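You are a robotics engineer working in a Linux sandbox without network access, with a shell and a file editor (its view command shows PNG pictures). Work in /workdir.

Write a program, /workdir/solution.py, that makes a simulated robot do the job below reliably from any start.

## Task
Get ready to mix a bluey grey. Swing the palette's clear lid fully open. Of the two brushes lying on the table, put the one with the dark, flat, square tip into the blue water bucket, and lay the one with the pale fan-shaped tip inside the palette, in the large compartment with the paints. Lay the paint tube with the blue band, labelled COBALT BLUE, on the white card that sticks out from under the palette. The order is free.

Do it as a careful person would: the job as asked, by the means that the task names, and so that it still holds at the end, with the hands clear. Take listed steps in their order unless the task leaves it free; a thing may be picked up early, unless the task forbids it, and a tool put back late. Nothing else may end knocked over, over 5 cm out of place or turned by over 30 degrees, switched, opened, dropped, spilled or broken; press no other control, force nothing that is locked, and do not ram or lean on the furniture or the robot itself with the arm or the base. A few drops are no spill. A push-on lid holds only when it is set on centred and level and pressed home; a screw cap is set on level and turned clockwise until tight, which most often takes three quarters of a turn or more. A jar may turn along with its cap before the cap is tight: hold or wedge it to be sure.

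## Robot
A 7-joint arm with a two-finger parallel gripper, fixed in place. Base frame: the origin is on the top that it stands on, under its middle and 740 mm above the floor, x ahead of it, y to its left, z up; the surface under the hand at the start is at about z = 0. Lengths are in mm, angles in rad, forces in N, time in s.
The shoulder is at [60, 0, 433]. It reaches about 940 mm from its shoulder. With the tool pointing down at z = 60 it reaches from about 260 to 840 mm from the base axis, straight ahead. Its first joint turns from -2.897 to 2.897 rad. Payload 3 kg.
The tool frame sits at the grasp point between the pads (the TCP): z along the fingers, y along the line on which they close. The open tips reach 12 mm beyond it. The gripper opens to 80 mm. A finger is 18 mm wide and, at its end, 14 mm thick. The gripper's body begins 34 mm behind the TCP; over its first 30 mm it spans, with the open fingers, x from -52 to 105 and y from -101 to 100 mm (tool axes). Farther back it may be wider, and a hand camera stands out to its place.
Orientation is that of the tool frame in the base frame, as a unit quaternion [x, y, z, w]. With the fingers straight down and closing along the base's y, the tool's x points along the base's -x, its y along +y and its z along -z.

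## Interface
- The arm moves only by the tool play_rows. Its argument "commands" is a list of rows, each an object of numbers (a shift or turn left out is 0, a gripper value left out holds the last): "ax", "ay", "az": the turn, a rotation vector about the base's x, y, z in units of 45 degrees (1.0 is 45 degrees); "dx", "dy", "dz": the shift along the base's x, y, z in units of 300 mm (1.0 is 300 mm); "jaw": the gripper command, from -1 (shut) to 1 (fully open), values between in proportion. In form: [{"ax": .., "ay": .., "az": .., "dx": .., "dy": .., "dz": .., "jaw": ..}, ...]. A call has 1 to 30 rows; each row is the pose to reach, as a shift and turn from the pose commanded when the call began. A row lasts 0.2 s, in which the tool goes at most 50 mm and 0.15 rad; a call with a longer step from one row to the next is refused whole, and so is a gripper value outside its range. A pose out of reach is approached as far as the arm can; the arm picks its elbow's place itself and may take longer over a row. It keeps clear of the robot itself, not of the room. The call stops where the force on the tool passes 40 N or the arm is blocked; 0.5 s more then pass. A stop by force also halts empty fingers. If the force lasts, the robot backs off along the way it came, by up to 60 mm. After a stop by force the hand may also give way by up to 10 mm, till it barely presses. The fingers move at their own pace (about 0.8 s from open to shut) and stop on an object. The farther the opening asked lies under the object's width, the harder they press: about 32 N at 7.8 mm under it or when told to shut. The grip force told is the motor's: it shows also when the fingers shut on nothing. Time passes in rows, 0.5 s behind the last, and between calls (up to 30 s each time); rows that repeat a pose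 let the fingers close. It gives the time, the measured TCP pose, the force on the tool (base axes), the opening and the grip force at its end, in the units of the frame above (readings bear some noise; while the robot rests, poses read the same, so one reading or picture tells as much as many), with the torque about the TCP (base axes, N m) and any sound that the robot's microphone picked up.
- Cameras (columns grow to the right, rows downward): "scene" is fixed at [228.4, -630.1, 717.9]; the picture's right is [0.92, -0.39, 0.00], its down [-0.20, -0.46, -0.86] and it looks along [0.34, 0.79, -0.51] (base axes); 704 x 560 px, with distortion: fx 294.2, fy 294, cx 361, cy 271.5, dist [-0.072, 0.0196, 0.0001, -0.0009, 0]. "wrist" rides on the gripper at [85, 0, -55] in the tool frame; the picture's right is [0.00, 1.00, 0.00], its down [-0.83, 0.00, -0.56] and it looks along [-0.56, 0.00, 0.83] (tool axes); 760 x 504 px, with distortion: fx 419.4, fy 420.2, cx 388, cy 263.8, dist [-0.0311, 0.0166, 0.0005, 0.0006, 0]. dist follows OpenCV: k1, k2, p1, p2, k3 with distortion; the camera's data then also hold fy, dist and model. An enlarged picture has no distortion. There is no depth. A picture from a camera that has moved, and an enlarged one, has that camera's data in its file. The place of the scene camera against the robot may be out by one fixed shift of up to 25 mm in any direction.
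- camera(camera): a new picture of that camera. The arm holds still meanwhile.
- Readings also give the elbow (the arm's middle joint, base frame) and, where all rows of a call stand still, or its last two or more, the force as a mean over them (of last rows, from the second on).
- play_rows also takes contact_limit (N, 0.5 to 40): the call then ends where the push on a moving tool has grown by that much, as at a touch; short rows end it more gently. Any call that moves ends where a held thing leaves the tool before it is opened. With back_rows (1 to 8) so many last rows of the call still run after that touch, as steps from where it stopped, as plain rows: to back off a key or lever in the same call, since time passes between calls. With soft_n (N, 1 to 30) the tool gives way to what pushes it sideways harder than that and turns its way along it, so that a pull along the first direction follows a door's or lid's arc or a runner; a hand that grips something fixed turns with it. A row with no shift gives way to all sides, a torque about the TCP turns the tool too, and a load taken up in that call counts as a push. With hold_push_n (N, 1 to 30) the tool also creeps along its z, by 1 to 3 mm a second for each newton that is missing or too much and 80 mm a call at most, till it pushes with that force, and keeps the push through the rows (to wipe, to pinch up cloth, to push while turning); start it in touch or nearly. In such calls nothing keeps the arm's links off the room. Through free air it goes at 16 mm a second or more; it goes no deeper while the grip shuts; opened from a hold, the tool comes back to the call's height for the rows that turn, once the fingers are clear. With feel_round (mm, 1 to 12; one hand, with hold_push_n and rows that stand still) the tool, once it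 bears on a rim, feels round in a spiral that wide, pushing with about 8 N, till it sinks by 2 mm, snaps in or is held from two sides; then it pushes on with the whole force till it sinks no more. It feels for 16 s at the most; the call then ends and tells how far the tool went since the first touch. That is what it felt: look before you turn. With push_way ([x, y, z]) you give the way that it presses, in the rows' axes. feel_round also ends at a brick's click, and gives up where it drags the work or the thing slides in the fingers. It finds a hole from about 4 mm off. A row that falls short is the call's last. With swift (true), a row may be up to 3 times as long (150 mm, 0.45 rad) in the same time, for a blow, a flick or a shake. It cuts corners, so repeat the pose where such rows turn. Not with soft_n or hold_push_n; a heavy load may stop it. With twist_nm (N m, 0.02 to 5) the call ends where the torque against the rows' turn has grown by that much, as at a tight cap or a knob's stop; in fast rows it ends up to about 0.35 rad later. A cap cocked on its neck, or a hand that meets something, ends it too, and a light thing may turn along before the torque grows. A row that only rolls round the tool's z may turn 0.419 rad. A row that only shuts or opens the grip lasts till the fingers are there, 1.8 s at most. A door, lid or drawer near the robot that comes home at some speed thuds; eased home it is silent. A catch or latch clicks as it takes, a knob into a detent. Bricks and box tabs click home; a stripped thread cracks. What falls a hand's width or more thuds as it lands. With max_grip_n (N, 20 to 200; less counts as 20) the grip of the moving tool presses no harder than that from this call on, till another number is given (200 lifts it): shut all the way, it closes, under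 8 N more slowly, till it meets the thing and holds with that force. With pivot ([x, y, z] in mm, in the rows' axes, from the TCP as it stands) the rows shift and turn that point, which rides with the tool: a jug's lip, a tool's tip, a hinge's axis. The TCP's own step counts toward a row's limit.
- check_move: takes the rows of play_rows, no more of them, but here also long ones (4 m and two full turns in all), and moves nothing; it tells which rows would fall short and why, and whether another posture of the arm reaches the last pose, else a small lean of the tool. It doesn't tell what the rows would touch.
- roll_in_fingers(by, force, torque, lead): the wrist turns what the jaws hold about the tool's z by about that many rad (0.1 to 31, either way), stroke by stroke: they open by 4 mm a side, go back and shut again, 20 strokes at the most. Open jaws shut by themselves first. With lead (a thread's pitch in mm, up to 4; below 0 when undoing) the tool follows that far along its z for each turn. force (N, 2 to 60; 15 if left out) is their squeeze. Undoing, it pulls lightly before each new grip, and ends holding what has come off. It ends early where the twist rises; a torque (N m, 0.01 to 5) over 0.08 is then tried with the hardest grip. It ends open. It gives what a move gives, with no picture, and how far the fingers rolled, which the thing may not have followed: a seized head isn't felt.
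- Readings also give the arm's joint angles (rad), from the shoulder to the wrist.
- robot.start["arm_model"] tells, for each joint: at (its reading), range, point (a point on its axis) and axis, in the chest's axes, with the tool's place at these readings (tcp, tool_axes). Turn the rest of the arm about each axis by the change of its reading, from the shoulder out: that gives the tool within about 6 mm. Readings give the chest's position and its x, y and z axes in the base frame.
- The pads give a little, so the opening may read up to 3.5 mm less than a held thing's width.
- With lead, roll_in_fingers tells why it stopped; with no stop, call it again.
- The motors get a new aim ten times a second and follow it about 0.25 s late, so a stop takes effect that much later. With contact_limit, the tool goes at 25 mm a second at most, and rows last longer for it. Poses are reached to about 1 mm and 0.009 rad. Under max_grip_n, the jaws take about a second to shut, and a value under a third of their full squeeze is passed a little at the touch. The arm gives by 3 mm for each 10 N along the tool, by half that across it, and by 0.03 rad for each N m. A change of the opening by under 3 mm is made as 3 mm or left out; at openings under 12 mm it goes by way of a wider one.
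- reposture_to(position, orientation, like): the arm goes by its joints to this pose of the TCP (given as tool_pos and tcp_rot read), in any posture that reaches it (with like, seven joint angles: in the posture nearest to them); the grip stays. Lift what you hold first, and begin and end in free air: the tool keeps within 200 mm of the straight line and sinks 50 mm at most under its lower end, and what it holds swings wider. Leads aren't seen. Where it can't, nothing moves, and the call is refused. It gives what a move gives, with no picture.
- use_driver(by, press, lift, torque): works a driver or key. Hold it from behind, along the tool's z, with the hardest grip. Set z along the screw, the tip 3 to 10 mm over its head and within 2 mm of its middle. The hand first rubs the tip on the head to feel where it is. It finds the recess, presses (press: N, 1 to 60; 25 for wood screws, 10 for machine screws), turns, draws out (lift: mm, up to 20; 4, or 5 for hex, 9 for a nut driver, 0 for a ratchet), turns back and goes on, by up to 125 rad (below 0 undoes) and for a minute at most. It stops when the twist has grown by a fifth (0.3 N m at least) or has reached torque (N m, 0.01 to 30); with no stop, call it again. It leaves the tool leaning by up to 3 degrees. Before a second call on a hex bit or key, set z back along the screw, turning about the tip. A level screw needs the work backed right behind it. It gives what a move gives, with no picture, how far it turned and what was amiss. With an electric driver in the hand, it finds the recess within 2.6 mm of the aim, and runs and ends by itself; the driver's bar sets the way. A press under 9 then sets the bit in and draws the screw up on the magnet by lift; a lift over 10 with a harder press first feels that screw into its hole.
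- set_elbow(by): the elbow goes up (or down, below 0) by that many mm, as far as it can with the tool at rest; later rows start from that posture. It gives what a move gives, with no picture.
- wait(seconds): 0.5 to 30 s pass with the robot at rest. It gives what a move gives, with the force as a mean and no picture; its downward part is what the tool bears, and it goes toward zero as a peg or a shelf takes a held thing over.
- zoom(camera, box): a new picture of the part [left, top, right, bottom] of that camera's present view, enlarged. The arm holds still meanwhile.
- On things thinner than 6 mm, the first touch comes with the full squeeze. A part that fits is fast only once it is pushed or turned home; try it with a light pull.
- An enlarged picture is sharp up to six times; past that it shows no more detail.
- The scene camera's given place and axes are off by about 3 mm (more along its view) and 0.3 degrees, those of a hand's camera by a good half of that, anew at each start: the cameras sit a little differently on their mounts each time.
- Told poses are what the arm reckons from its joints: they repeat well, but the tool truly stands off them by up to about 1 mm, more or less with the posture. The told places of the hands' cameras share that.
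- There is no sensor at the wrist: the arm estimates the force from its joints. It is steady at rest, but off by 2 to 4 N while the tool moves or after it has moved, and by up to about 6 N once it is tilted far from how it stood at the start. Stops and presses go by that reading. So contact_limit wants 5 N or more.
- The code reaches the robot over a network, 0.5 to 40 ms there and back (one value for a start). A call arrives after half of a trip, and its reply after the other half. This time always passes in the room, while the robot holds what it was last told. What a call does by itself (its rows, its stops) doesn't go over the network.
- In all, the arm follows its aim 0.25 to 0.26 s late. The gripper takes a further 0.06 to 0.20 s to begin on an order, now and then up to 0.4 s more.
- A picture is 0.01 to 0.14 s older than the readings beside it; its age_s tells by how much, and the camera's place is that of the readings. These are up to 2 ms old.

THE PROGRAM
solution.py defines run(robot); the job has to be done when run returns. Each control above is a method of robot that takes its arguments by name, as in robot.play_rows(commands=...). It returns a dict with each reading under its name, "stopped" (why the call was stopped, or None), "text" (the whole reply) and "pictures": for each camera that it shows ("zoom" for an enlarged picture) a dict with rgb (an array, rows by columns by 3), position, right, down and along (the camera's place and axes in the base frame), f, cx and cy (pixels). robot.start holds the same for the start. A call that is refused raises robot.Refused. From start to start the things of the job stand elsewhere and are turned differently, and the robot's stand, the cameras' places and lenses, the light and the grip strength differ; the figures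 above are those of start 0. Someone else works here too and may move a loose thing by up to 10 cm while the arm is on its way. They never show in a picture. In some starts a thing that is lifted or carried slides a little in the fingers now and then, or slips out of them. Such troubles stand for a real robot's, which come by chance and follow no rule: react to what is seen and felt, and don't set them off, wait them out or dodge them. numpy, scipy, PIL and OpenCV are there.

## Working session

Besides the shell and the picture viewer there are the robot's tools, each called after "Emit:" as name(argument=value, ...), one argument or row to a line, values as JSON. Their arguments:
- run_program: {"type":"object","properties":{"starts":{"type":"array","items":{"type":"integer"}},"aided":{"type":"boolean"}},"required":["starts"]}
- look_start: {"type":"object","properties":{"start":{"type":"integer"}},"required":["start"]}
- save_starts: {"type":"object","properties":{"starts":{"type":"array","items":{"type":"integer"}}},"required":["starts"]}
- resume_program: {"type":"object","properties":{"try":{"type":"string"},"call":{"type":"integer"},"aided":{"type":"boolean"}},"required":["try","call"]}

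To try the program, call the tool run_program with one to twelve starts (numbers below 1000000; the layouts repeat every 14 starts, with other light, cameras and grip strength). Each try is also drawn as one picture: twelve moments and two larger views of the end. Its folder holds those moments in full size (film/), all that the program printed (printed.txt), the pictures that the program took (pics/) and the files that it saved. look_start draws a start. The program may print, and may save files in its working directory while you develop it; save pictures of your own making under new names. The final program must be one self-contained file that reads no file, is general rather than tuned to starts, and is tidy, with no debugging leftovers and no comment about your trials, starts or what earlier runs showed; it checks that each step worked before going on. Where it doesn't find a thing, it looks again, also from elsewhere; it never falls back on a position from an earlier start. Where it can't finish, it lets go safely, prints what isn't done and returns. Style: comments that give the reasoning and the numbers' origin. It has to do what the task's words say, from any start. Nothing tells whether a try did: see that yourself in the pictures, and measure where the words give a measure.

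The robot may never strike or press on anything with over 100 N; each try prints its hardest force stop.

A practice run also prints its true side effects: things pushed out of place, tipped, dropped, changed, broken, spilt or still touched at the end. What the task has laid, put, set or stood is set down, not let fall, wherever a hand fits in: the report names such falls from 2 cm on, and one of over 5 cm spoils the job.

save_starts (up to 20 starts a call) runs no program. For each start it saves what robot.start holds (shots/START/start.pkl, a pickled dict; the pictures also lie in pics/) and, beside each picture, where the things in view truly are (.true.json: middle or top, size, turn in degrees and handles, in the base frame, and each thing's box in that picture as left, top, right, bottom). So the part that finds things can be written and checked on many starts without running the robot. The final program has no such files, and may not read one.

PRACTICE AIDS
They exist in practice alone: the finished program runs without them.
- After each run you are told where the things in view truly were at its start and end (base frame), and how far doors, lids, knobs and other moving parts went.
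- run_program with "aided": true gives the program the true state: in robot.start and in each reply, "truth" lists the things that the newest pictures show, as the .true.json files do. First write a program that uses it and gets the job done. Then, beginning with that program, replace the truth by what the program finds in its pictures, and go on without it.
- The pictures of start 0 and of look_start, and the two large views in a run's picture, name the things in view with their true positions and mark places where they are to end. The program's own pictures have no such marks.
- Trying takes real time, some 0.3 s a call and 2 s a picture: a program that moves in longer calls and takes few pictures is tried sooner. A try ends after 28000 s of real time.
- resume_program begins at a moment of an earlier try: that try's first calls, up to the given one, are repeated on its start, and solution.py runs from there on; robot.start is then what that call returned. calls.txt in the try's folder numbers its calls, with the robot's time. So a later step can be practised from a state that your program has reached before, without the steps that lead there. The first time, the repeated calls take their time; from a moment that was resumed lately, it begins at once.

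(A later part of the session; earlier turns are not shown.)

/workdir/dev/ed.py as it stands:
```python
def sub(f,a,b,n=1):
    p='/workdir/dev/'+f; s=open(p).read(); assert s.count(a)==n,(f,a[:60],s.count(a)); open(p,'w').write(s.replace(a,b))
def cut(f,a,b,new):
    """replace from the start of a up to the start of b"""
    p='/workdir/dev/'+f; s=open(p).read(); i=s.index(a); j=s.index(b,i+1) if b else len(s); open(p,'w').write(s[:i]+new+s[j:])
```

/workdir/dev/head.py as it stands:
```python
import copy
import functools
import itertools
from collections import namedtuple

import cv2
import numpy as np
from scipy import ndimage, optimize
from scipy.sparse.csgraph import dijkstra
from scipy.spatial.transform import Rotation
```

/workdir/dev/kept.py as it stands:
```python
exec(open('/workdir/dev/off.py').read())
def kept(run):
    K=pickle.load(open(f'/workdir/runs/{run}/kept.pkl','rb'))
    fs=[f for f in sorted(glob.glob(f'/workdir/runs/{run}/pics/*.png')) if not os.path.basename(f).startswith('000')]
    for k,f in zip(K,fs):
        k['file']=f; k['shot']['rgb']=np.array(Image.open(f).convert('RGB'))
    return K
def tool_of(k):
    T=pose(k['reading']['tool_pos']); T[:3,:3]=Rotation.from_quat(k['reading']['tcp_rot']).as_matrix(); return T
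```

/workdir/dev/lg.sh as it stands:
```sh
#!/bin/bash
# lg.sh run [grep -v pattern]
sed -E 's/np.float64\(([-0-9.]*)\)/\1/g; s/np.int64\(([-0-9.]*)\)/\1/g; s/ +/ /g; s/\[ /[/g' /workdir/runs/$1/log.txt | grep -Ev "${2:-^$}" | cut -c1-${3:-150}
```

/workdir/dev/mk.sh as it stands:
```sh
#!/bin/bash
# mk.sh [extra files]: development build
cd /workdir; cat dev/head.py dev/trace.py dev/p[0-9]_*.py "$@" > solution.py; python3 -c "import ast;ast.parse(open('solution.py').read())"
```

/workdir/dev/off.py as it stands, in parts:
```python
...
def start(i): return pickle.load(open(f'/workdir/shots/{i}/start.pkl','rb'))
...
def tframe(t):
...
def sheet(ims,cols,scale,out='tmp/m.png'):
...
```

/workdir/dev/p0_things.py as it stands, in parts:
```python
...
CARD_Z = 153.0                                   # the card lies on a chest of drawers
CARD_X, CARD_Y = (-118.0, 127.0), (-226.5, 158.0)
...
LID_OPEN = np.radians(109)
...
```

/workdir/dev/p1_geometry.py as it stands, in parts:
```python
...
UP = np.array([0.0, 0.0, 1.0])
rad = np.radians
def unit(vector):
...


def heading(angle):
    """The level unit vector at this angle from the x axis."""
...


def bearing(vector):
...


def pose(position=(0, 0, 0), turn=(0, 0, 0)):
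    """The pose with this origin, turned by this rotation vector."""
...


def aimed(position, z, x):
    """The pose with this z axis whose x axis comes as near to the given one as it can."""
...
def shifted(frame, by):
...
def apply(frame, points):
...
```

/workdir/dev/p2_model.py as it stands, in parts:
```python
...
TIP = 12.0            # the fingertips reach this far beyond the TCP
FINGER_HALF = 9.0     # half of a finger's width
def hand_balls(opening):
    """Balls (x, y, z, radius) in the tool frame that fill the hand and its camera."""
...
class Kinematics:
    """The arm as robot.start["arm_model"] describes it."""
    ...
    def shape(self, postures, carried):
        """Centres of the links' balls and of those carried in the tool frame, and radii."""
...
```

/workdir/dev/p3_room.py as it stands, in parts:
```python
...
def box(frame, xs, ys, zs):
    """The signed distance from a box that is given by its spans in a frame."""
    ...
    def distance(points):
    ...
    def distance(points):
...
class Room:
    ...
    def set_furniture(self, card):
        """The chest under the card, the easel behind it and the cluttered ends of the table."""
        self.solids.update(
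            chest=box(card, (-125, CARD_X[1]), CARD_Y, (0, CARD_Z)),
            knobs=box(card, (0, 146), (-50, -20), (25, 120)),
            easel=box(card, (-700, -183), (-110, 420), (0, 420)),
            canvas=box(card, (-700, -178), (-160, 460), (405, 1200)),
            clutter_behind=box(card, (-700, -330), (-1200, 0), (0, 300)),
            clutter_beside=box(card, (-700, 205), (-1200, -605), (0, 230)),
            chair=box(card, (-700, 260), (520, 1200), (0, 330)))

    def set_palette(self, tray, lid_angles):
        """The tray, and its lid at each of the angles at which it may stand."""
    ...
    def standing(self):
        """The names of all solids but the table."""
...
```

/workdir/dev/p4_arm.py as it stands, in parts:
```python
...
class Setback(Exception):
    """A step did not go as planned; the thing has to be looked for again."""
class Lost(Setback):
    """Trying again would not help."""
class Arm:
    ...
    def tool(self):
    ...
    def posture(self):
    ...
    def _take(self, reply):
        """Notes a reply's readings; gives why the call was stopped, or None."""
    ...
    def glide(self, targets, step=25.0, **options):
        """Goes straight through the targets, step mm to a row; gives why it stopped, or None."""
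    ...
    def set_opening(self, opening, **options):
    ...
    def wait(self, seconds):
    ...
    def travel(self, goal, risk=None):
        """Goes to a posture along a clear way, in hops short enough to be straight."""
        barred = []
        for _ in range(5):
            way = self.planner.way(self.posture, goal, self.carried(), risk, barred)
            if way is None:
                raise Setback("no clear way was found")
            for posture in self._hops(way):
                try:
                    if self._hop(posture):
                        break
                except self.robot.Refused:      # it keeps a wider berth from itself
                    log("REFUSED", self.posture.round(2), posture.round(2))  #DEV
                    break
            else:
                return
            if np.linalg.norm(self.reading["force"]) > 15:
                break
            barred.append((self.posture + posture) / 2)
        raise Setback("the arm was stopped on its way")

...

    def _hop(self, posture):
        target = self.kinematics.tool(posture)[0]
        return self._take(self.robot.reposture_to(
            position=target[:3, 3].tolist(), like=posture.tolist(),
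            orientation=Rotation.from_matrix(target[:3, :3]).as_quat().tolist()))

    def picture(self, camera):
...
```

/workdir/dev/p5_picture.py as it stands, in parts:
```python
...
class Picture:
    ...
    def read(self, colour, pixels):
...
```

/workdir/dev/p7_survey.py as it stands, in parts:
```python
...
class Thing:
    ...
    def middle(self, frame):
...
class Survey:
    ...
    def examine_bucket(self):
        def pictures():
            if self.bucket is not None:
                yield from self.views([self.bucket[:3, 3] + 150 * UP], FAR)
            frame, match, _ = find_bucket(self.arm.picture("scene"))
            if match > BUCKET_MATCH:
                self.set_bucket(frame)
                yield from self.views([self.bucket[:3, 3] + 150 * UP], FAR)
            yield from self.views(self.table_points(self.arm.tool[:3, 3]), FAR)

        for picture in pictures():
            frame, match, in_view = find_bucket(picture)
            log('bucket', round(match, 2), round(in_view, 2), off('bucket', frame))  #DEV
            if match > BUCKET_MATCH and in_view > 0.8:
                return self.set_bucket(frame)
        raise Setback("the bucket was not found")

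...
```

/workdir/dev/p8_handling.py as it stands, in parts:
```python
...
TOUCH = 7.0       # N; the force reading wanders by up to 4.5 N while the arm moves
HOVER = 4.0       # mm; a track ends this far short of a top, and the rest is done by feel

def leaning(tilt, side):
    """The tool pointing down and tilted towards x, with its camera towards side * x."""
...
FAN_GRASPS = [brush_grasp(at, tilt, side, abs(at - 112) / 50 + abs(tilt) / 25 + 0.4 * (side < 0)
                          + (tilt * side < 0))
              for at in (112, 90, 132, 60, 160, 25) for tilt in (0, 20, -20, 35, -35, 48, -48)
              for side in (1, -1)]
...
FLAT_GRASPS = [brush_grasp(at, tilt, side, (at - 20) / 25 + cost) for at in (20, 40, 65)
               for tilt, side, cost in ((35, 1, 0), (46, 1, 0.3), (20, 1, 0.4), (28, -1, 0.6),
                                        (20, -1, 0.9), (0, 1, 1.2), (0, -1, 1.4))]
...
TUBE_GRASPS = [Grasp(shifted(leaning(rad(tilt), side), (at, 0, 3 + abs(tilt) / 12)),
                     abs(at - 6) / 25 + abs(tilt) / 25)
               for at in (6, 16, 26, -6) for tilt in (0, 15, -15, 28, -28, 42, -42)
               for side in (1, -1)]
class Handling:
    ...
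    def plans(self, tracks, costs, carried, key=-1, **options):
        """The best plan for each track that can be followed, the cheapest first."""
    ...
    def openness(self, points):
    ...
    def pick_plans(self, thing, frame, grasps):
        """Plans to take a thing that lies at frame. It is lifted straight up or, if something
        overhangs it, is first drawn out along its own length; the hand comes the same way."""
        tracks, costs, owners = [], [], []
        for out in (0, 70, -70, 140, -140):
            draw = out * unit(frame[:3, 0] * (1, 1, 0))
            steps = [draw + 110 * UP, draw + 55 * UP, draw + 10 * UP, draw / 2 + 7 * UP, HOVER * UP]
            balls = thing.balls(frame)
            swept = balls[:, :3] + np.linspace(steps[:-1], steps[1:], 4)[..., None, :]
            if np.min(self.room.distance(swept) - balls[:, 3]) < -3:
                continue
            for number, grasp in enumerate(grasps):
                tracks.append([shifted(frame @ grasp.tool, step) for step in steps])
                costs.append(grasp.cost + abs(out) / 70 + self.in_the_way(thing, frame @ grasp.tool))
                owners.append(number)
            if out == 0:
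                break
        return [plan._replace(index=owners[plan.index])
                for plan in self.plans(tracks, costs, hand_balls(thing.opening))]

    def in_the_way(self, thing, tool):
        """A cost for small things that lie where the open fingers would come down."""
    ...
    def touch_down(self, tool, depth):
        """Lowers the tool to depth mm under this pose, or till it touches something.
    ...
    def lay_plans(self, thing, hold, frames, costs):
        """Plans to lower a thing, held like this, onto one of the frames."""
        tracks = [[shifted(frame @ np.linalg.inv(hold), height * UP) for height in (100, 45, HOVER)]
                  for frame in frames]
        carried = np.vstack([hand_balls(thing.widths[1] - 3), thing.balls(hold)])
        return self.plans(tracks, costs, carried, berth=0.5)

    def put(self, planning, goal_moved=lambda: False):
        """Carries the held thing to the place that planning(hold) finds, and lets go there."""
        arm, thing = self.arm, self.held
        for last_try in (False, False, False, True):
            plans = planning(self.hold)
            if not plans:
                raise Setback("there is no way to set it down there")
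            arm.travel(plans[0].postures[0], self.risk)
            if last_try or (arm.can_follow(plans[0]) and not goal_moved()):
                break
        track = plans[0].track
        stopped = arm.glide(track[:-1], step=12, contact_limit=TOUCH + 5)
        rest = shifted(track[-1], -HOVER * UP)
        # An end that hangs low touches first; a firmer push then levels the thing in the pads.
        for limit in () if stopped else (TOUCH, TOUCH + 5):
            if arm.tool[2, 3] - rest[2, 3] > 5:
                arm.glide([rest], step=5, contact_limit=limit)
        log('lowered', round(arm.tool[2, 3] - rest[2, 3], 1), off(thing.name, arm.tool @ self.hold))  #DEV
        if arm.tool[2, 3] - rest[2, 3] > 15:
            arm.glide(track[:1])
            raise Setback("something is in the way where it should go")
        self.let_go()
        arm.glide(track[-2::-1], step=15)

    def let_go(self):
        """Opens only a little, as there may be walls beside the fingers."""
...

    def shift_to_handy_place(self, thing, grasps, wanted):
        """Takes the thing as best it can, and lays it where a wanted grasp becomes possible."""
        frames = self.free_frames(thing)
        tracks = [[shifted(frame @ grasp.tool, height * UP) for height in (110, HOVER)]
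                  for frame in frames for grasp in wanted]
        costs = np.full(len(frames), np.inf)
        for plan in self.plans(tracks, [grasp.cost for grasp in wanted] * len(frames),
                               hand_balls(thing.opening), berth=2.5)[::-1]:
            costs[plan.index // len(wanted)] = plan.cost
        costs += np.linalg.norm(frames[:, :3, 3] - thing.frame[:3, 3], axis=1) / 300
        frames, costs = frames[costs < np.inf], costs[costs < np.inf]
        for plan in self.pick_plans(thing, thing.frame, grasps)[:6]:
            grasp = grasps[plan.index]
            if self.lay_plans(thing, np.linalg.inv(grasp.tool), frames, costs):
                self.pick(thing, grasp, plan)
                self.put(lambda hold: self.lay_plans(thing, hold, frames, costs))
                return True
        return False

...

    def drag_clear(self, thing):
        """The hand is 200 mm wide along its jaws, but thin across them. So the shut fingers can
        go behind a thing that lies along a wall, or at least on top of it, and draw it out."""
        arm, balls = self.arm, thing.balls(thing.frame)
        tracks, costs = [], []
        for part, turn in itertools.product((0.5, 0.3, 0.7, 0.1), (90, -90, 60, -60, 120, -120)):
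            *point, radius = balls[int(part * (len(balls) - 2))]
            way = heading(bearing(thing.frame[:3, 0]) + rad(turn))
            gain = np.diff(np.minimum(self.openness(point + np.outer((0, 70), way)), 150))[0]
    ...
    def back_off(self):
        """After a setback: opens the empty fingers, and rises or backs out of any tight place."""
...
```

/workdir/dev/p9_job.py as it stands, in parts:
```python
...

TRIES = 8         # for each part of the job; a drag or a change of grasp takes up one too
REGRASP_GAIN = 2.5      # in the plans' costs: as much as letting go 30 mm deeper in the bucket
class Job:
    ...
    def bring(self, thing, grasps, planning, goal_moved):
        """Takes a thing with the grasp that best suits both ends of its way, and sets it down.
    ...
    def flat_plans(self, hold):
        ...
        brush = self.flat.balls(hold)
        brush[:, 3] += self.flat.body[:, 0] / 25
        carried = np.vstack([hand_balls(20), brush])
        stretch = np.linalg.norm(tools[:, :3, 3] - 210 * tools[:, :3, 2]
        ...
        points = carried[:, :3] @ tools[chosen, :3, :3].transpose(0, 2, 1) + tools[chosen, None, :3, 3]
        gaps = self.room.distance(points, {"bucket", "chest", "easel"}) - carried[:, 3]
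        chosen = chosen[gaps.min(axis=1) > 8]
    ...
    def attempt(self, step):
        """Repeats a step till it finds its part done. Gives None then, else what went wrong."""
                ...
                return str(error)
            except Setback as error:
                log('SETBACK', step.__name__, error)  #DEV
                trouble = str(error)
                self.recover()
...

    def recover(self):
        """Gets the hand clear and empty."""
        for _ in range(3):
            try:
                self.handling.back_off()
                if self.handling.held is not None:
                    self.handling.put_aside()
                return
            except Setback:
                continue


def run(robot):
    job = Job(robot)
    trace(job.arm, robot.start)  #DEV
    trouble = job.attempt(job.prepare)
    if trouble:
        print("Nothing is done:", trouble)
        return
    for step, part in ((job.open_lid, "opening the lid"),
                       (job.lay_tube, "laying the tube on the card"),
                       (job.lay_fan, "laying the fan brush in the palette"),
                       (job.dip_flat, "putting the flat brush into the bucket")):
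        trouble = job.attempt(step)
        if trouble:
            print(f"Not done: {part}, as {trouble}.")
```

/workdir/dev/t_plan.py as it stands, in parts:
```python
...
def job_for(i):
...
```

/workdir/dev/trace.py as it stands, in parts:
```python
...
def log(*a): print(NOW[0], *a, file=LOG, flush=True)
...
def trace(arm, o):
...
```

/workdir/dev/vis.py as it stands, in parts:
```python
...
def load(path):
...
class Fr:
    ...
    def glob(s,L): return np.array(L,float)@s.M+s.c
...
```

```bash
cd /workdir; F=' card |rough|dip gap| tray .* yaw'; dev/lg.sh 020_start7 "$F" 200 | grep -E 'left the|MOVE|shut' | sed -E 's/stopped in row|the held thing left the tool; the command(ed pose is now the)?//g'; cat > tmp/a.py <<'E'
exec(open('/workdir/dev/kept.py').read())
import glob,re
for r in sorted(glob.glob('/workdir/runs/0[12][0-9]_start*')):
    try: L=open(r+'/log.txt').read().split('\n'); K=pickle.load(open(r+'/kept.pkl','rb'))
    except Exception: continue
    name=None
    for l in L:
        if ' shut ' in l: name=' '.join(l.split()[2:4]); ts=float(l.split()[0])
        if 'left the tool' in l and name:
            t=float(l.split()[0]); p=re.findall(r'\[([-0-9., ]+)\]',l)[0]
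            n={'fan brush':'fan stippler brush'}.get(name,name)
            after=[k for k in K if k['time']>t and n in k['truth'] and not k['held']][:3]
            if after:
                a=after[-1]['truth'][n]; print(r[-11:],name[:4],round(t-ts,1),'rows' if 'row' in l else 'hop',p,'->',a['centre'],a['yaw'])
E
python3 tmp/a.py; grep -n "" runs/022_start99/calls.txt | sed -n 28,45p | cut -c1-120
```

```text
54.8 shut paint tube 0.1 28.1 16.7
57.7 !  6: e {'heard': 'thud'} [232.0, 193.6, 123.8] [-1.4, -1.6, 1.5] 4.3
74.9 shut paint tube 0.2 26.7 15.8
78.0 !  6: e {'heard': 'thud'} [260.1, 186.9, 125.3] [-0.2, -2.3, 1.0] 13.5
101.8 shut paint tube -0.5 26.4 15.5
104.7 !  4: e {'heard': 'thud'} [287.4, 160.7, 82.3] [-1.3, -1.7, 1.2] 0.0
126.0 shut paint tube -0.6 26.7 16.2
170.0 shut fan brush -0.6 7.9 26.1
215.5 shut flat brush -1.2 4.6 25.8
224.4 !  {'heard': 'thud, thud, thud'} [695.6, -387.5, 395.8] [1.2, 2.4, 0.5] 0.0
224.4 MOVE flat br [637 -397 326] -> [917 -464 -279] -3.0 99
226.2 MOVE flat br [917 -464 -279] -> [915 -435 -285] 10.0 0
/017_start2 fan  6.2 hop 467.2, -346.4, 307.4 -> [521.0, -314.0, 4.0] 145.0
020_start12 flat 2.7 rows 395.4, -177.6, 119.8 -> [428.0, -237.0, 5.0] -61.0
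/020_start7 pain 2.9 rows 232.0, 193.6, 123.8 -> [273.0, 175.0, 8.0] -133.0
/020_start7 pain 3.1 rows 260.1, 186.9, 125.3 -> [300.0, 149.0, 8.0] -133.0
/020_start7 pain 2.9 rows 287.4, 160.7, 82.3 -> [313.0, 141.0, 8.0] -135.0
/020_start7 flat 8.9 hop 695.6, -387.5, 395.8 -> [915.0, -435.0, -285.0] 10.0
22_start102 pain 3.1 rows 252.0, 173.5, 125.6 -> [268.0, 131.0, 8.0] 94.0
/022_start7 pain 4.5 hop 279.9, 234.4, 152.9 -> [322.0, 273.0, 8.0] 71.0
/022_start7 fan  6.2 hop 310.1, -285.5, 130.7 -> [295.0, -294.0, 4.0] 44.0
/022_start7 fan  4.7 hop 342.3, -282.7, 134.3 -> [362.0, -302.0, 4.0] 65.0
/022_start7 flat 2.4 rows 452.4, -483.1, 83.9 -> [454.0, -407.0, 5.0] 88.0
022_start98 fan  6.7 hop 316.1, -239.8, 141.2 -> [311.0, -255.0, 4.0] 65.0
022_start98 fan  2.2 rows 313.6, -245.3, 66.5 -> [311.0, -254.0, 4.0] 64.0
022_start98 fan  12.0 rows 595.6, -4.6, 248.7 -> [594.0, 6.0, 162.0] -36.0
022_start99 pain 22.2 rows 329.3, -135.0, 14.3 -> [324.0, -287.0, 8.0] 177.0
022_start99 pain 4.6 hop 427.4, -150.9, 210.0 -> [518.0, -181.0, 8.0] -25.0
022_start99 fan  6.8 hop 418.4, -227.3, 163.9 -> [404.0, -217.0, 4.0] -21.0
28:28 45.6 s reposture_to
29:29 45.7 s camera
30:30 47.2 s reposture_to
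31:31 47.3 s camera
32:32 49.0 s play_rows
33:33 51.6 s reposture_to
34:34 54.2 s reposture_to
35:35 54.2 s check_move
36:36 55.7 s play_rows
37:37 58.4 s play_rows
38:38 59.3 s play_rows
39:39 59.4 s camera
40:40 60.9 s play_rows
41:41 62.1 s play_rows
42:42 64.0 s play_rows
43:43 66.1 s reposture_to
44:44 67.8 s reposture_to
45:45 69.3 s reposture_to
```

```bash
cd /workdir; cat > tmp/x.py <<'E'

def run(robot):
    r=robot.start; print(r['joint angles'], r['tool_pos'])
    import pickle
    K=Kinematics(pickle.load(open('/workdir/shots/1/start.pkl','rb'))) if 'arm_model' not in r else Kinematics(r)
    for q in ([0.99,0.33,-0.4,2.66,-1.31,-0.2,-2.85],[0.75,0.1,-0.23,2.65,-1.02,0.29,-2.52],[0.75,0.1,-0.23,2.65,-1.7,0.29,-2.52],[0.75,0.1,-0.23,2.65,-1.02,0.29,-2.52]):
        t=K.tool(np.array(q))[0]
        try:
            r=robot.reposture_to(position=t[:3,3].tolist(),like=q,orientation=Rotation.from_matrix(t[:3,:3]).as_quat().tolist()); print('ok',r['joint angles'])
        except robot.Refused as e: print('refused',t[:3,3].round(),e)
E
dev/mk.sh tmp/x.py
```

```text
(no output)
```

Emit:
resume_program(
  try="022_start99",
  call=42,
)

```text
start 99: the program ran to its end; ended at 64 s after 4 calls; force stops 0; side effects: tube cobalt is still touched; picture: runs/023_start99/film.png
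truly, at the start (base frame, mm): palette lid middle [622.0, -43.0, 197.0], turned to 0.3 degrees (shut 0.0, open 109.0); flat brush middle [519.0, -379.0, 5.0], turned 119.0 degrees; water bucket middle [878.0, -218.0, 93.0], turned -139.0 degrees; fan stippler brush middle [155.0, -175.0, 4.0], turned -116.0 degrees; palette top [624.0, -41.0, 158.0], turned -130.0 degrees; paint tube middle [265.0, 159.0, 8.0], turned -135.0 degrees; test board middle [595.0, -22.0, 151.0], turned -130.0 degrees
truly, at the end (base frame, mm): palette lid middle [741.0, 97.0, 265.0], turned to 109.0 degrees (shut 0.0, open 109.0); flat brush middle [519.0, -379.0, 5.0], turned 119.0 degrees; water bucket middle [878.0, -218.0, 93.0], turned -139.0 degrees; fan stippler brush middle [155.0, -175.0, 4.0], turned -116.0 degrees; palette top [624.0, -41.0, 158.0], turned -130.0 degrees; paint tube middle [266.0, 159.0, 120.0], turned -136.0 degrees; test board middle [595.0, -22.0, 151.0], turned -130.0 degrees; tube cap middle [227.0, 199.0, 126.0], turned -136.0 degrees; paint tube middle [178.0, 227.0, 8.0], turned 143.0 degrees; water mister middle [21.0, 290.0, 112.0], turned -45.0 degrees; paint rag middle [405.0, 382.0, 2.0], its own corners [[387.0, 535.0, 1.0], [257.0, 360.0, 1.0], [428.0, 231.0, 1.0], [557.0, 397.0, 1.0]], 99% lying open; upper paint drawer middle [583.0, -39.0, 95.0], slid to 0.0 (shut 0.0, open 155.0); lower paint drawer middle [583.0, -39.0, 29.0], slid to 0.0 (shut 0.0, open 155.0); paint chest middle [605.0, -14.0, 74.0], turned -130.0 degrees; palette middle [624.0, -41.0, 169.0], turned -130.0 degrees
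truly, parts that move: palette lid turns from 0 (shut) to 109 (open) degrees: 0.3 at the start, 0.3 to 109 on the way, 109 at the end; easel frame turns from 0 (shut) to 7 (open) degrees: 0 at the start, 0 to 0 on the way, 0 at the end; upper paint drawer slides from 0 (shut) to 155 (open) mm: 0 at the start, 0 to 0 on the way, 0 at the end; lower paint drawer slides from 0 (shut) to 155 (open) mm: 0 at the start, 0 to 0 on the way, 0 at the end; bucket handle turns from -36 (shut) to 100 (open) degrees: -36 at the start, -36 to -36 on the way, -36 at the end; water mister trigger turns from 0 (shut) to 20 (open) degrees: -0 at the start, -0 to -0 on the way, -0 at the end
[1.063, 0.358, -0.62, 2.812, -1.758, -0.202, -3.278] [252.2, 171.7, 125.1]
refused [326. 295. 156.] it found no way there; nothing moved
refused [429. 231. 215.] it found no way there; nothing moved
refused [414. 226. 209.] it found no way there; nothing moved
refused [429. 231. 215.] it found no way there; nothing moved
```

```bash
cd /workdir; cat > tmp/x.py <<'E'

def run(robot):
    r=robot.start; q0=np.array(r['joint angles'])
    import pickle
    K=Kinematics(r)
    def go(q):
        t=K.tool(np.array(q))[0]
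        try:
            r=robot.reposture_to(position=t[:3,3].tolist(),like=list(map(float,q)),orientation=Rotation.from_matrix(t[:3,:3]).as_quat().tolist()); print('ok',t[:3,3].round(),t[:3,2].round(2),np.array(r['joint angles']).round(2)); return True
        except robot.Refused as e: print('refused',t[:3,3].round(),t[:3,2].round(2),np.round(q,2)); return False
    g=np.array([0.99,0.33,-0.4,2.66,-1.31,-0.2,-2.85])
    for part in (1,.7,.5,.3,.15):
        if go(q0+part*(g-q0)): break
    for k in range(4):
        if go(g): break
        q0=np.array(robot.wait(seconds=.5)['joint angles']); go((q0+g)/2)
    go([0.75,0.1,-0.23,2.65,-1.02,0.29,-2.52])
E
dev/mk.sh tmp/x.py
```

```text
(no output)
```

Emit:
resume_program(
  try="022_start99",
  call=42,
)

```text
start 99: the program ran to its end; ended at 68 s after 4 calls; force stops 0; side effects: tube cobalt is still touched; picture: runs/024_start99/film.png
truly, at the start (base frame, mm): palette lid middle [622.0, -43.0, 197.0], turned to 0.3 degrees (shut 0.0, open 109.0); flat brush middle [519.0, -379.0, 5.0], turned 119.0 degrees; water bucket middle [878.0, -218.0, 93.0], turned -139.0 degrees; fan stippler brush middle [155.0, -175.0, 4.0], turned -116.0 degrees; palette top [624.0, -41.0, 158.0], turned -130.0 degrees; paint tube middle [265.0, 159.0, 8.0], turned -135.0 degrees; test board middle [595.0, -22.0, 151.0], turned -130.0 degrees
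truly, at the end (base frame, mm): palette lid middle [741.0, 97.0, 265.0], turned to 109.0 degrees (shut 0.0, open 109.0); flat brush middle [519.0, -379.0, 5.0], turned 119.0 degrees; water bucket middle [878.0, -218.0, 93.0], turned -139.0 degrees; fan stippler brush middle [155.0, -175.0, 4.0], turned -116.0 degrees; palette top [624.0, -41.0, 158.0], turned -130.0 degrees; paint tube middle [420.0, 217.0, 208.0], turned 137.0 degrees; test board middle [595.0, -22.0, 151.0], turned -130.0 degrees; tube cap middle [453.0, 259.0, 221.0], turned 137.0 degrees; paint rag middle [405.0, 382.0, 2.0], its own corners [[387.0, 535.0, 1.0], [257.0, 360.0, 1.0], [428.0, 231.0, 1.0], [557.0, 397.0, 1.0]], 99% lying open; tube cap middle [211.0, 270.0, 16.0], turned 143.0 degrees; paint tube middle [178.0, 227.0, 8.0], turned 143.0 degrees; paint chest middle [605.0, -14.0, 74.0], turned -130.0 degrees; upper paint drawer middle [583.0, -39.0, 95.0], slid to 0.0 (shut 0.0, open 155.0); palette middle [624.0, -41.0, 169.0], turned -130.0 degrees; lower paint drawer middle [583.0, -39.0, 29.0], slid to 0.0 (shut 0.0, open 155.0); sponge middle [148.0, 389.0, 16.0]
truly, parts that move: palette lid turns from 0 (shut) to 109 (open) degrees: 0.3 at the start, 0.3 to 109 on the way, 109 at the end; water mister trigger turns from 0 (shut) to 20 (open) degrees: -0 at the start, -0 to -0 on the way, -0 at the end; upper paint drawer slides from 0 (shut) to 155 (open) mm: 0 at the start, 0 to 0 on the way, 0 at the end; lower paint drawer slides from 0 (shut) to 155 (open) mm: 0 at the start, 0 to 0 on the way, 0 at the end
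refused [326. 295. 156.] [ 0.14  0.18 -0.97] [ 0.99  0.33 -0.4   2.66 -1.31 -0.2  -2.85]
ok [306. 257. 142.] [ 0.1   0.13 -0.99] [ 1.    0.34 -0.45  2.69 -1.49 -0.2  -2.94]
ok [326. 295. 156.] [ 0.14  0.18 -0.97] [ 1.02  0.34 -0.44  2.65 -1.35 -0.21 -2.8 ]
ok [429. 231. 215.] [ 0.33 -0.12 -0.94] [ 0.74  0.1  -0.22  2.65 -1.02  0.3  -2.52]
```

```bash
cd /workdir; cat > tmp/a.py <<'E'
exec(open('/workdir/dev/kept.py').read())
K=kept('022_start99'); T={}
for k in K: T.update(k['truth'])
c=tframe(T['palette']); inv=np.linalg.inv(c)
for n,t in T.items():
    if 'size' in t: print(n,apply(inv,t['centre']).round(),t['size'],t.get('yaw'),[apply(inv,h).round() if np.shape(h)==(3,) else h for h in t.get('handles',[])][:2] if isinstance(t.get('handles'),list) else '')
ks=[k for k in K if 112<k['time']<116]
sheet([k['shot']['rgb'] for k in ks],2,0.8)
E
python3 tmp/a.py | cut -c1-150
```

```text
flat brush [ 28. 274. 100.] [199.0, 19.0, 9.0] 20.0 
water bucket [-29. 308.  93.] [224.0, 219.0, 186.0] -139.0 
fan stippler brush [ -6.  -4. 162.] [201.0, 38.0, 8.0] -40.0 
paint tube [175.  11.   8.] [39.0, 26.0, 112.0] -26.0 
test board [  4. -34. 151.] [245.0, 385.0, 4.0] -130.0 
canvas [-234.  153.  638.] [20.0, 530.0, 406.0] -130.0 
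palette [  0.   0. 169.] [214.0, 312.0, 33.0] -130.0 
rigger brush [ 12. 136. 174.] [225.0, 7.0, 6.0] 50.0 
round brush [  0. 126. 161.] [191.0, 9.0, 8.0] 50.0 
detail brush [  4. 145. 161.] [182.0, 7.0, 6.0] 50.0 
paint chest [ -8. -32.  74.] [244.0, 390.0, 149.0] -130.0 
tube cap [122.  -4.  16.] [18.0, 18.0, 12.0] -26.0 
water mister [ 138. -674.  112.] [99.0, 52.0, 225.0] -45.0 
```

View /workdir/tmp/m.png

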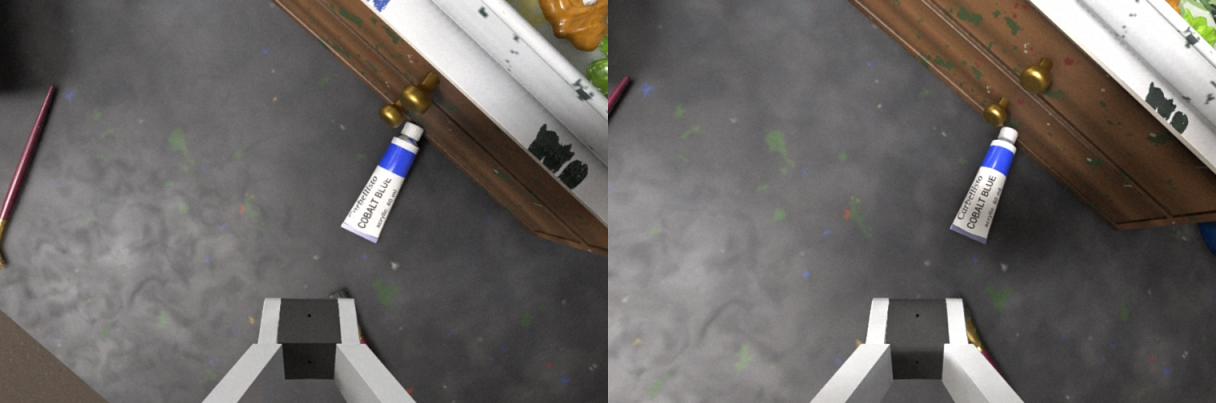

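```bash
cd /workdir; cat > tmp/e.py <<'E'
exec(open('/workdir/dev/ed.py').read())
sub('p3_room.py','''            chest=box(card, (-125, CARD_X[1]), CARD_Y, (0, CARD_Z)),
            knobs=box(card, (0, 146), (-50, -20), (25, 120)),
''','''            chest=box(card, (-130, 114), (CARD_Y[0], 163), (0, CARD_Z - 4)),
            card=box(card, CARD_X, CARD_Y, (CARD_Z - 4, CARD_Z)),
            knobs=box(card, (0, 144), (-45, -20), (18, 108)),
''')
sub('p8_handling.py','''            if np.min(self.room.distance(swept) - balls[:, 3]) < -3:
                continue
''','''            if np.any(self.room.distance(swept) < np.minimum(balls[:, 3], lying) - 3):
                continue
''')
sub('p8_handling.py','''        tracks, costs, owners = [], [], []
        for out in (0, 70, -70, 140, -140):
            draw = out * unit(frame[:3, 0] * (1, 1, 0))
            steps = [draw + 110 * UP, draw + 55 * UP, draw + 10 * UP, draw / 2 + 7 * UP, HOVER * UP]
            balls = thing.balls(frame)
''','''        tracks, costs, owners = [], [], []
        balls = thing.balls(frame)
        lying = self.room.distance(balls[:, :3])       # it may lie against something
        for out in (0, 30, -30, 70, -70, 140, -140):
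            draw = out * unit(frame[:3, 0] * (1, 1, 0))
            steps = [draw + 85 * UP, draw + 45 * UP, draw + 10 * UP, draw / 2 + 7 * UP, HOVER * UP]
''')
sub('p8_handling.py','''            if out == 0:
                break
        return [plan._replace(index=owners[plan.index])
                for plan in self.plans(tracks, costs, hand_balls(thing.opening))]
''','''            plans = self.plans(tracks, costs, hand_balls(thing.opening))
            if plans:
                return plans
        return []
''')
sub('p8_handling.py','''        tracks, costs, owners = [], [], []
        balls = thing.balls(frame)
''','''        balls = thing.balls(frame)
''')
sub('p8_handling.py','''            for number, grasp in enumerate(grasps):
                tracks.append([shifted(frame @ grasp.tool, step) for step in steps])
                costs.append(grasp.cost + abs(out) / 70 + self.in_the_way(thing, frame @ grasp.tool))
                owners.append(number)
''','''            tracks = [[shifted(frame @ grasp.tool, step) for step in steps] for grasp in grasps]
            costs = [grasp.cost + self.in_the_way(thing, frame @ grasp.tool) for grasp in grasps]
''')
sub('p8_handling.py','for height in (100, 45, HOVER)]','for height in (70, 35, HOVER)]')
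sub('p8_handling.py','for height in (110, HOVER)]','for height in (85, HOVER)]')
sub('p9_job.py','''{"bucket", "chest", "easel"}''','''{"bucket", "chest", "card", "easel"}''')
sub('p4_arm.py','''    def _hop(self, posture):
        target = self.kinematics.tool(posture)[0]
        return self._take(self.robot.reposture_to(
            position=target[:3, 3].tolist(), like=posture.tolist(),
            orientation=Rotation.from_matrix(target[:3, :3]).as_quat().tolist()))
''','''    def _hop(self, posture, halvings=2):
        """Gives why the arm was stopped, or None. Near a straight wrist it may refuse a hop
        that it does make in halves."""
        target = self.kinematics.tool(posture)[0]
        try:
            return self._take(self.robot.reposture_to(
                position=target[:3, 3].tolist(), like=posture.tolist(),
                orientation=Rotation.from_matrix(target[:3, :3]).as_quat().tolist()))
        except self.robot.Refused as refusal:
            log("REFUSED", halvings, self.posture.round(2), posture.round(2))  #DEV
            if not halvings:
                return str(refusal)
        return (self._hop((self.posture + posture) / 2, halvings - 1)
                or self._hop(posture, halvings - 1))
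''')
sub('p4_arm.py','''                try:
                    if self._hop(posture):
                        break
                except self.robot.Refused:      # it keeps a wider berth from itself
                    log("REFUSED", self.posture.round(2), posture.round(2))  #DEV
                    break
''','''                if self._hop(posture):
                    break
''')
E
python3 tmp/e.py; cat > dev/t_cover.py <<'E'
# t_cover.py layout thing n seed : can a thing dropped anywhere near the walls be got?
exec(open('/workdir/dev/t_plan.py').read().split("if __name__")[0])
class Done(Exception): pass
def setup(i):
    j=job_for(i); S=j.survey; H=j.handling; H.in_the_way=lambda *a:0
    S.lid_angle=LID_OPEN; S.lid_angles=[LID_OPEN]; S.set_palette(); A=j.arm
    A.reading=dict(A.reading); A.reading['joint angles']=np.array([0,0,0,1.9,0,1.3,-.8])
    def pick(thing,grasp,plan): raise Done('S' if sys._getframe(1).f_code.co_name!='bring' else 'P')
    H.pick=pick
    def so(*a,**k): raise Done('D',sys._getframe(1).f_locals['track'])
    A.set_opening=so
    return j
def solve(j,th,G,P):
    s=''
    for _ in range(4):
        try: j.bring(th,G,P,None)
        except Done as d:
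            s+=d.args[0]
            if d.args[0]!='D': return s
            t=d.args[1]; th.frame=shifted(th.frame,0.8*(t[3]-t[2])[:3,3]*(1,1,0))
        except Setback as e: return s+'x'
    return s+'x'
def sample(j,th,rng):
    S=j.survey
    while 1:
        u,v,a=rng.uniform(-150,450),rng.uniform(-450,400),rng.uniform(0,2*np.pi)
        F=S.card@pose((u,v,th.axis_z),UP*a)@pose((-th.body[:,0].mean(),0,0)); b=th.balls(F)
        d=j.room.distance(b[:,:3],j.room.standing())-b[:,3]
        if 0<d.min()<70 and np.linalg.norm(th.middle(F)[:2]-S.bucket[:2,3])>80 and np.linalg.norm(th.middle(F))>140 and (v<160 or u>-60 and th is j.flat): return F,(round(u),round(v),round(np.degrees(a)))
if __name__=='__main__':
    i,w,n,seed=map(int,sys.argv[1:5]); j=setup(i); rng=np.random.default_rng(seed)
    th,G,P=((j.tube,TUBE_GRASPS,j.tube_plans),(j.fan,FAN_GRASPS,j.fan_plans),(j.flat,FLAT_GRASPS,j.flat_plans))[w]
    res={}; t0=time.time()
    for k in range(n):
        th.frame,where=sample(j,th,rng); th.handled=True; r=np.linalg.norm(th.middle(th.frame)[:2])
        res.setdefault(solve(j,th,G,P),[]).append((*where,round(r)))
    print(i,th.name,{k:len(v) for k,v in res.items()},f'{(time.time()-t0)/n:.1f}s')
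    for k,v in res.items():
        if k.endswith('x'): print('  ',k,*sorted(v))
E
(python3 dev/t_cover.py 1 0 60 0; python3 dev/t_cover.py 1 1 60 0) > tmp/o1 2>&1 & python3 dev/t_cover.py 1 2 50 0 > tmp/o2 2>&1; wait; cat tmp/o1 tmp/o2
```

```text
1 paint tube {'P': 44, 'DP': 10, 'DDP': 6} 0.9s
1 fan brush {'P': 50, 'DDP': 2, 'DP': 6, 'S': 1, 'DS': 1} 0.6s
1 flat brush {'P': 26, 'S': 13, 'DDP': 1, 'DP': 6, 'x': 3, 'DS': 1} 2.3s
   x (87, 393, 333, 940) (107, 267, 29, 814) (143, 380, 279, 912)
```

```bash
cd /workdir; (for l in 13 10 11; do python3 dev/t_cover.py $l 0 50 1; python3 dev/t_cover.py $l 1 50 1; done) > tmp/o1 2>&1 & (for l in 13 10; do python3 dev/t_cover.py $l 2 50 1; done) > tmp/o2 2>&1; wait; cat tmp/o1 tmp/o2 | cut -c1-600
```

```text
13 paint tube {'DP': 11, 'x': 8, 'P': 27, 'DDP': 4} 1.1s
   x (143, -269, 48, 297) (160, -352, 224, 239) (161, -341, 189, 243) (169, -398, 218, 214) (189, -268, 115, 263) (192, -315, 343, 229) (210, -229, 95, 279) (218, -237, 36, 267)
13 fan brush {'DP': 13, 'DDP': 2, 'P': 29, 'x': 4, 'S': 2} 0.9s
   x (-143, 93, 83, 753) (-138, -205, 281, 571) (161, -294, 86, 267) (189, -268, 115, 263)
10 paint tube {'P': 40, 'DP': 6, 'DDP': 4} 0.9s
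10 fan brush {'P': 41, 'DP': 5, 'DDP': 2, 'x': 2} 0.8s
   x (-143, 93, 83, 861) (130, 130, 84, 769)
11 paint tube {'P': 24, 'DP': 11, 'x': 12, 'DDP': 3} 1.4s
   x (140, 123, 285, 948) (156, -16, 271, 809) (175, 93, 298, 911) (176, 63, 230, 881) (176, 81, 209, 899) (176, 110, 41, 927) (179, 101, 259, 917) (182, 130, 283, 946) (186, 127, 115, 943) (197, 105, 148, 919) (209, 40, 297, 853) (225, 140, 188, 949)
11 fan brush {'P': 33, 'DP': 7, 'DDP': 2, 'x': 8} 1.1s
   x (-143, 93, 83, 1021) (130, 130, 84, 956) (133, 135, 122, 960) (140, 123, 285, 948) (175, 93, 298, 911) (182, 130, 283, 946) (186, 127, 115, 943) (225, 140, 188, 949)
13 flat brush {'DS': 4, 'DP': 6, 'DDP': 2, 'P': 21, 'S': 13, 'x': 4} 2.7s
   x (-138, -205, 281, 571) (-32, -243, 178, 459) (9, 371, 143, 902) (23, 368, 95, 894)
10 flat brush {'x': 11, 'P': 19, 'DP': 3, 'S': 13, 'DDP': 1, 'DDS': 1, 'DS': 2} 2.6s
   x (-32, -243, 178, 535) (9, 371, 143, 1037) (68, 197, 10, 853) (83, 223, 218, 872) (109, 304, 301, 942) (146, 376, 103, 1003) (157, 358, 52, 983) (158, 222, 359, 850) (182, 337, 1, 957) (187, 289, 71, 909) (279, 370, 275, 976)
```

```bash
cd /workdir; cat > tmp/e.py <<'E'
exec(open('/workdir/dev/ed.py').read())
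cut('p8_handling.py','    def drag_clear(self','        track = plans[0].track\n        arm.set_opening(0)','''    def handiness(self, points):
        """Highest on the open table, 350 to 700 mm from the robot's axis."""
        out = np.linalg.norm(points[..., :2], axis=-1)
        return np.minimum(self.openness(points), 150) - 1.5 * np.abs(out - np.clip(out, 350, 700))

    def drag_tracks(self, thing):
        """Tracks on which the shut fingers draw the thing to a handier place, and their costs."""
        balls = thing.balls(thing.frame)
        lying = self.room.distance(balls[:, :3], self.room.standing())
        for part, turn in itertools.product((0.5, 0.3, 0.7, 0.1), range(0, 360, 30)):
            *point, radius = balls[int(part * (len(balls) - 2))]
            way = heading(bearing(thing.frame[:3, 0]) + rad(turn))
            gain = np.diff(self.handiness(point + np.outer((0, DRAG), way)))[0]
            swept = balls[:, :3] + np.linspace(0, DRAG, 5)[1:, None, None] * way + 5 * UP
            if gain < 12 or np.any(self.room.distance(swept, self.room.standing())
                                   < np.minimum(lying - 3, 0)):
                continue
            askew = abs(turn % 180 - 90)
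            for on_top, degrees, side, spin in itertools.product(
                    (False, True)[askew > 45:], (0, 20, 35, 48, -25), (1, -1), (0, 45, -45)):
                tilt = rad(degrees)
                tool = pose(turn=UP * (bearing(-way) + rad(spin))) @ leaning(tilt, side)
                # Where the fingertips' lowest edge goes: leaning fingers overhang it.
                behind = radius + 6 + 2 * radius * np.tan(abs(tilt)) + abs(spin) / 4
                edge_at = (point - 2 * way + radius * UP if on_top else
                           point - behind * way + (2.5 - thing.axis_z) * UP)
                edge_at -= (degrees < 0 and not on_top) * 2 * FINGER_HALF * way
                tool[:3, 3] = edge_at - apply(tool, (-side * np.copysign(FINGER_HALF, tilt), 0, TIP))
                back, end = -tool[:3, 2], DRAG * way
                yield ([shifted(tool, step) for step in (60 * back + 25 * UP, 30 * back, 3 * UP,
                                                         end + 3 * UP, end + 70 * UP)],
                       3 * abs(part - 0.5) + (askew + abs(degrees) + abs(spin)) / 40 + 3 * on_top
                       - gain / 30)

    def drag_clear(self, thing):
        """The hand is 200 mm wide along its jaws, but thin across them. So the shut fingers can
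        go behind a thing that lies along a wall, or at least on top of it, and draw it out."""
        arm, options = self.arm, sorted(self.drag_tracks(thing), key=lambda option: option[1])
        for first in range(0, len(options), 200):
            plans = self.plans(*zip(*options[first:first + 200]), hand_balls(0), key=2)
            if plans:
                break
        else:
            raise Setback("the hand can't get at it")
''')
sub('p8_handling.py','''HOVER = 4.0 ''','''DRAG = 70.0       # mm; how far a thing is drawn away from a wall at a time
HOVER = 4.0 ''')
E
python3 tmp/e.py; (for l in 13 1; do python3 dev/t_cover.py $l 0 50 1; python3 dev/t_cover.py $l 1 50 1; done) > tmp/o1 2>&1 & (for l in 13 10; do python3 dev/t_cover.py $l 2 50 1; done) > tmp/o2 2>&1; wait; cat tmp/o1 tmp/o2 | cut -c1-600
```

```text
13 paint tube {'DP': 15, 'DDP': 5, 'P': 27, 'x': 3} 1.3s
   x (143, -269, 48, 297) (189, -268, 115, 263) (192, -315, 343, 229)
13 fan brush {'DP': 13, 'DDP': 3, 'P': 29, 'x': 3, 'S': 2} 1.0s
   x (-143, 93, 83, 753) (-138, -205, 281, 571) (189, -268, 115, 263)
1 paint tube {'P': 36, 'DP': 12, 'DDP': 2} 1.0s
1 fan brush {'P': 41, 'DP': 6, 'DDP': 1, 'x': 2} 0.7s
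   x (-143, 93, 83, 788) (130, 130, 84, 677)
13 flat brush {'DS': 5, 'DP': 6, 'DDP': 2, 'P': 21, 'S': 13, 'x': 3} 2.8s
   x (-138, -205, 281, 571) (-32, -243, 178, 459) (23, 368, 95, 894)
10 flat brush {'x': 9, 'P': 19, 'DP': 3, 'S': 13, 'DDP': 2, 'DDS': 2, 'DS': 2} 3.1s
   x (-32, -243, 178, 535) (9, 371, 143, 1037) (68, 197, 10, 853) (83, 223, 218, 872) (109, 304, 301, 942) (146, 376, 103, 1003) (157, 358, 52, 983) (182, 337, 1, 957) (279, 370, 275, 976)
```

```bash
cd /workdir; cat > tmp/a.py <<'E'
exec(open('/workdir/dev/t_cover.py').read().split("if __name__=='__main__':\n    i,w")[0].replace("exec(open('/workdir/dev/t_plan.py').read().split(\"if __name__\")[0])","exec(open('/workdir/dev/t_plan.py').read().split('if __na'+'me__')[0])"))
j=setup(13); S=j.survey; H=j.handling; th=j.tube; inv=np.linalg.inv(S.card); rng=np.random.default_rng(0)
for u,v,a in ((143,-269,48),(189,-268,115),(192,-315,343)):
    th.frame=S.card@pose((u,v,th.axis_z),UP*rad(a))@pose((-th.body[:,0].mean(),0,0))
    o=list(H.drag_tracks(th)); print(len(o), sorted({round(np.degrees(bearing(inv[:3,:3]@(t[3]-t[2])[:3,3]))) for t,c in o}), [ (a,round(float(np.diff(H.handiness(th.middle(th.frame)+np.outer((0,70),S.card[:3,:3]@heading(rad(a)))))[0]))) for a in range(0,360,45)])
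    tr=[]
    for k in range(400):
        z=-UP*np.cos(l:=rng.uniform(0,.9))+heading(rng.uniform(0,7))*np.sin(l)
        tr.append([aimed(th.middle(th.frame)+28*UP,z,heading(rng.uniform(0,7)))])
    pl=H.plans(tr,[0]*400,hand_balls(0)); print(len(pl),[((inv@p.track[0])[:3,2].round(1).tolist(),(inv@p.track[0])[:2,0].round(1).tolist()) for p in pl[:3]])
E
python3 tmp/a.py
```

```text
390 [-162, -132, 48, 78] [(0, -88), (45, 36), (90, 70), (135, 42), (180, 92), (225, 66), (270, -65), (315, -145)]
0 []
1020 [-155, -125, 55, 85, 115, 175] [(0, -61), (45, 66), (90, 136), (135, 112), (180, 104), (225, 23), (270, -93), (315, -133)]
2 [([-0.5, -0.6, -0.7], [0.1, -0.8]), ([-0.4, -0.6, -0.8], [-0.4, 0.8])]
1200 [-167, -137, 43, 73, 103, 133, 163] [(0, -77), (45, 36), (90, 123), (135, 147), (180, 143), (225, 60), (270, -50), (315, -103)]
0 []
```

```bash
cd /workdir; cat > tmp/e.py <<'E'
exec(open('/workdir/dev/ed.py').read())
sub('p8_handling.py','(0, 20, 35, 48, -25)','(0, 20, 35, 48, 56, -25)')
sub('p9_job.py','TRIES = 8  ','TRIES = 16 ')
cut('p9_job.py','    def recover(self):','','''    def recover(self):
        """Gets the hand clear and empty."""
        handling = self.handling
        for set_down in (handling.put_aside, handling.put_aside, handling.put_down_here, None):
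            try:
                handling.back_off()
                if handling.held is not None and set_down is not None:
                    set_down()
                return
            except Setback:
                continue


def run(robot):
    job = Job(robot)
    trace(job.arm, robot.start)  #DEV
    trouble = job.attempt(job.prepare)
    if trouble:
        print(f"Nothing is done, as {trouble}.")
        return
    parts = {job.open_lid: "opening the lid",
             job.lay_tube: "laying the tube on the card",
             job.lay_fan: "laying the fan brush in the palette",
             job.dip_flat: "putting the flat brush into the bucket"}
    troubles = {step: job.attempt(step) for step in parts}
    # What was done first has to hold at the end too; what failed gets another chance.
    for step in parts:
        if troubles[step] or step != job.dip_flat:
            troubles[step] = job.attempt(step)
    for step, part in parts.items():
        if troubles[step]:
            print(f"Not done: {part}, as {troubles[step]}.")
''')
sub('p9_job.py','''            except Setback as error:
                log('SETBACK', step.__name__, error)  #DEV
''','''            except (Setback, self.arm.robot.Refused) as error:
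                log('SETBACK', step.__name__, error)  #DEV
''')
sub('p9_job.py','''            except Setback:
                continue
''','''            except (Setback, self.arm.robot.Refused):
                continue
''')
sub('p8_handling.py','''    def shift_to_handy_place(''','''    def put_down_here(self):
        """The last resort: lowers the held thing onto whatever is under it."""
        start = self.arm.tool
        self.touch_down(start, start[2, 3] - TIP)
        self.let_go()
        self.arm.glide([start], step=15)

    def shift_to_handy_place(''')
sub('p7_survey.py','''        raise Setback("the bucket was not found")''','''        raise Lost("the bucket was not found")''')
E
python3 tmp/e.py; dev/mk.sh; cat > dev/sum.sh <<'E'
#!/bin/bash
# sum.sh RUNPREFIX: short account of the troubles in each try
for r in /workdir/runs/$1_*; do b=$(basename $r); echo "== $b $(cat $r/printed.txt | tail -3 | cut -c1-200)"; /workdir/dev/lg.sh $b ' card |rough' 110 | grep -E 'SETBACK|LOST|SHORT|REFUSED|drag|not found|^[0-9.]+ ! ' | grep -v 'left the tool' | sed -E 's/SETBACK //; s/it slipped out of the fingers/SLIP/; s/it no longer lay between the fingers/MOVED/; s/lay_|dip_//; s/ err .*//' | cut -c1-${2:-70} | tr '\n' ';'; echo; done
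E
chmod +x dev/sum.sh
```

```text
(no output)
```

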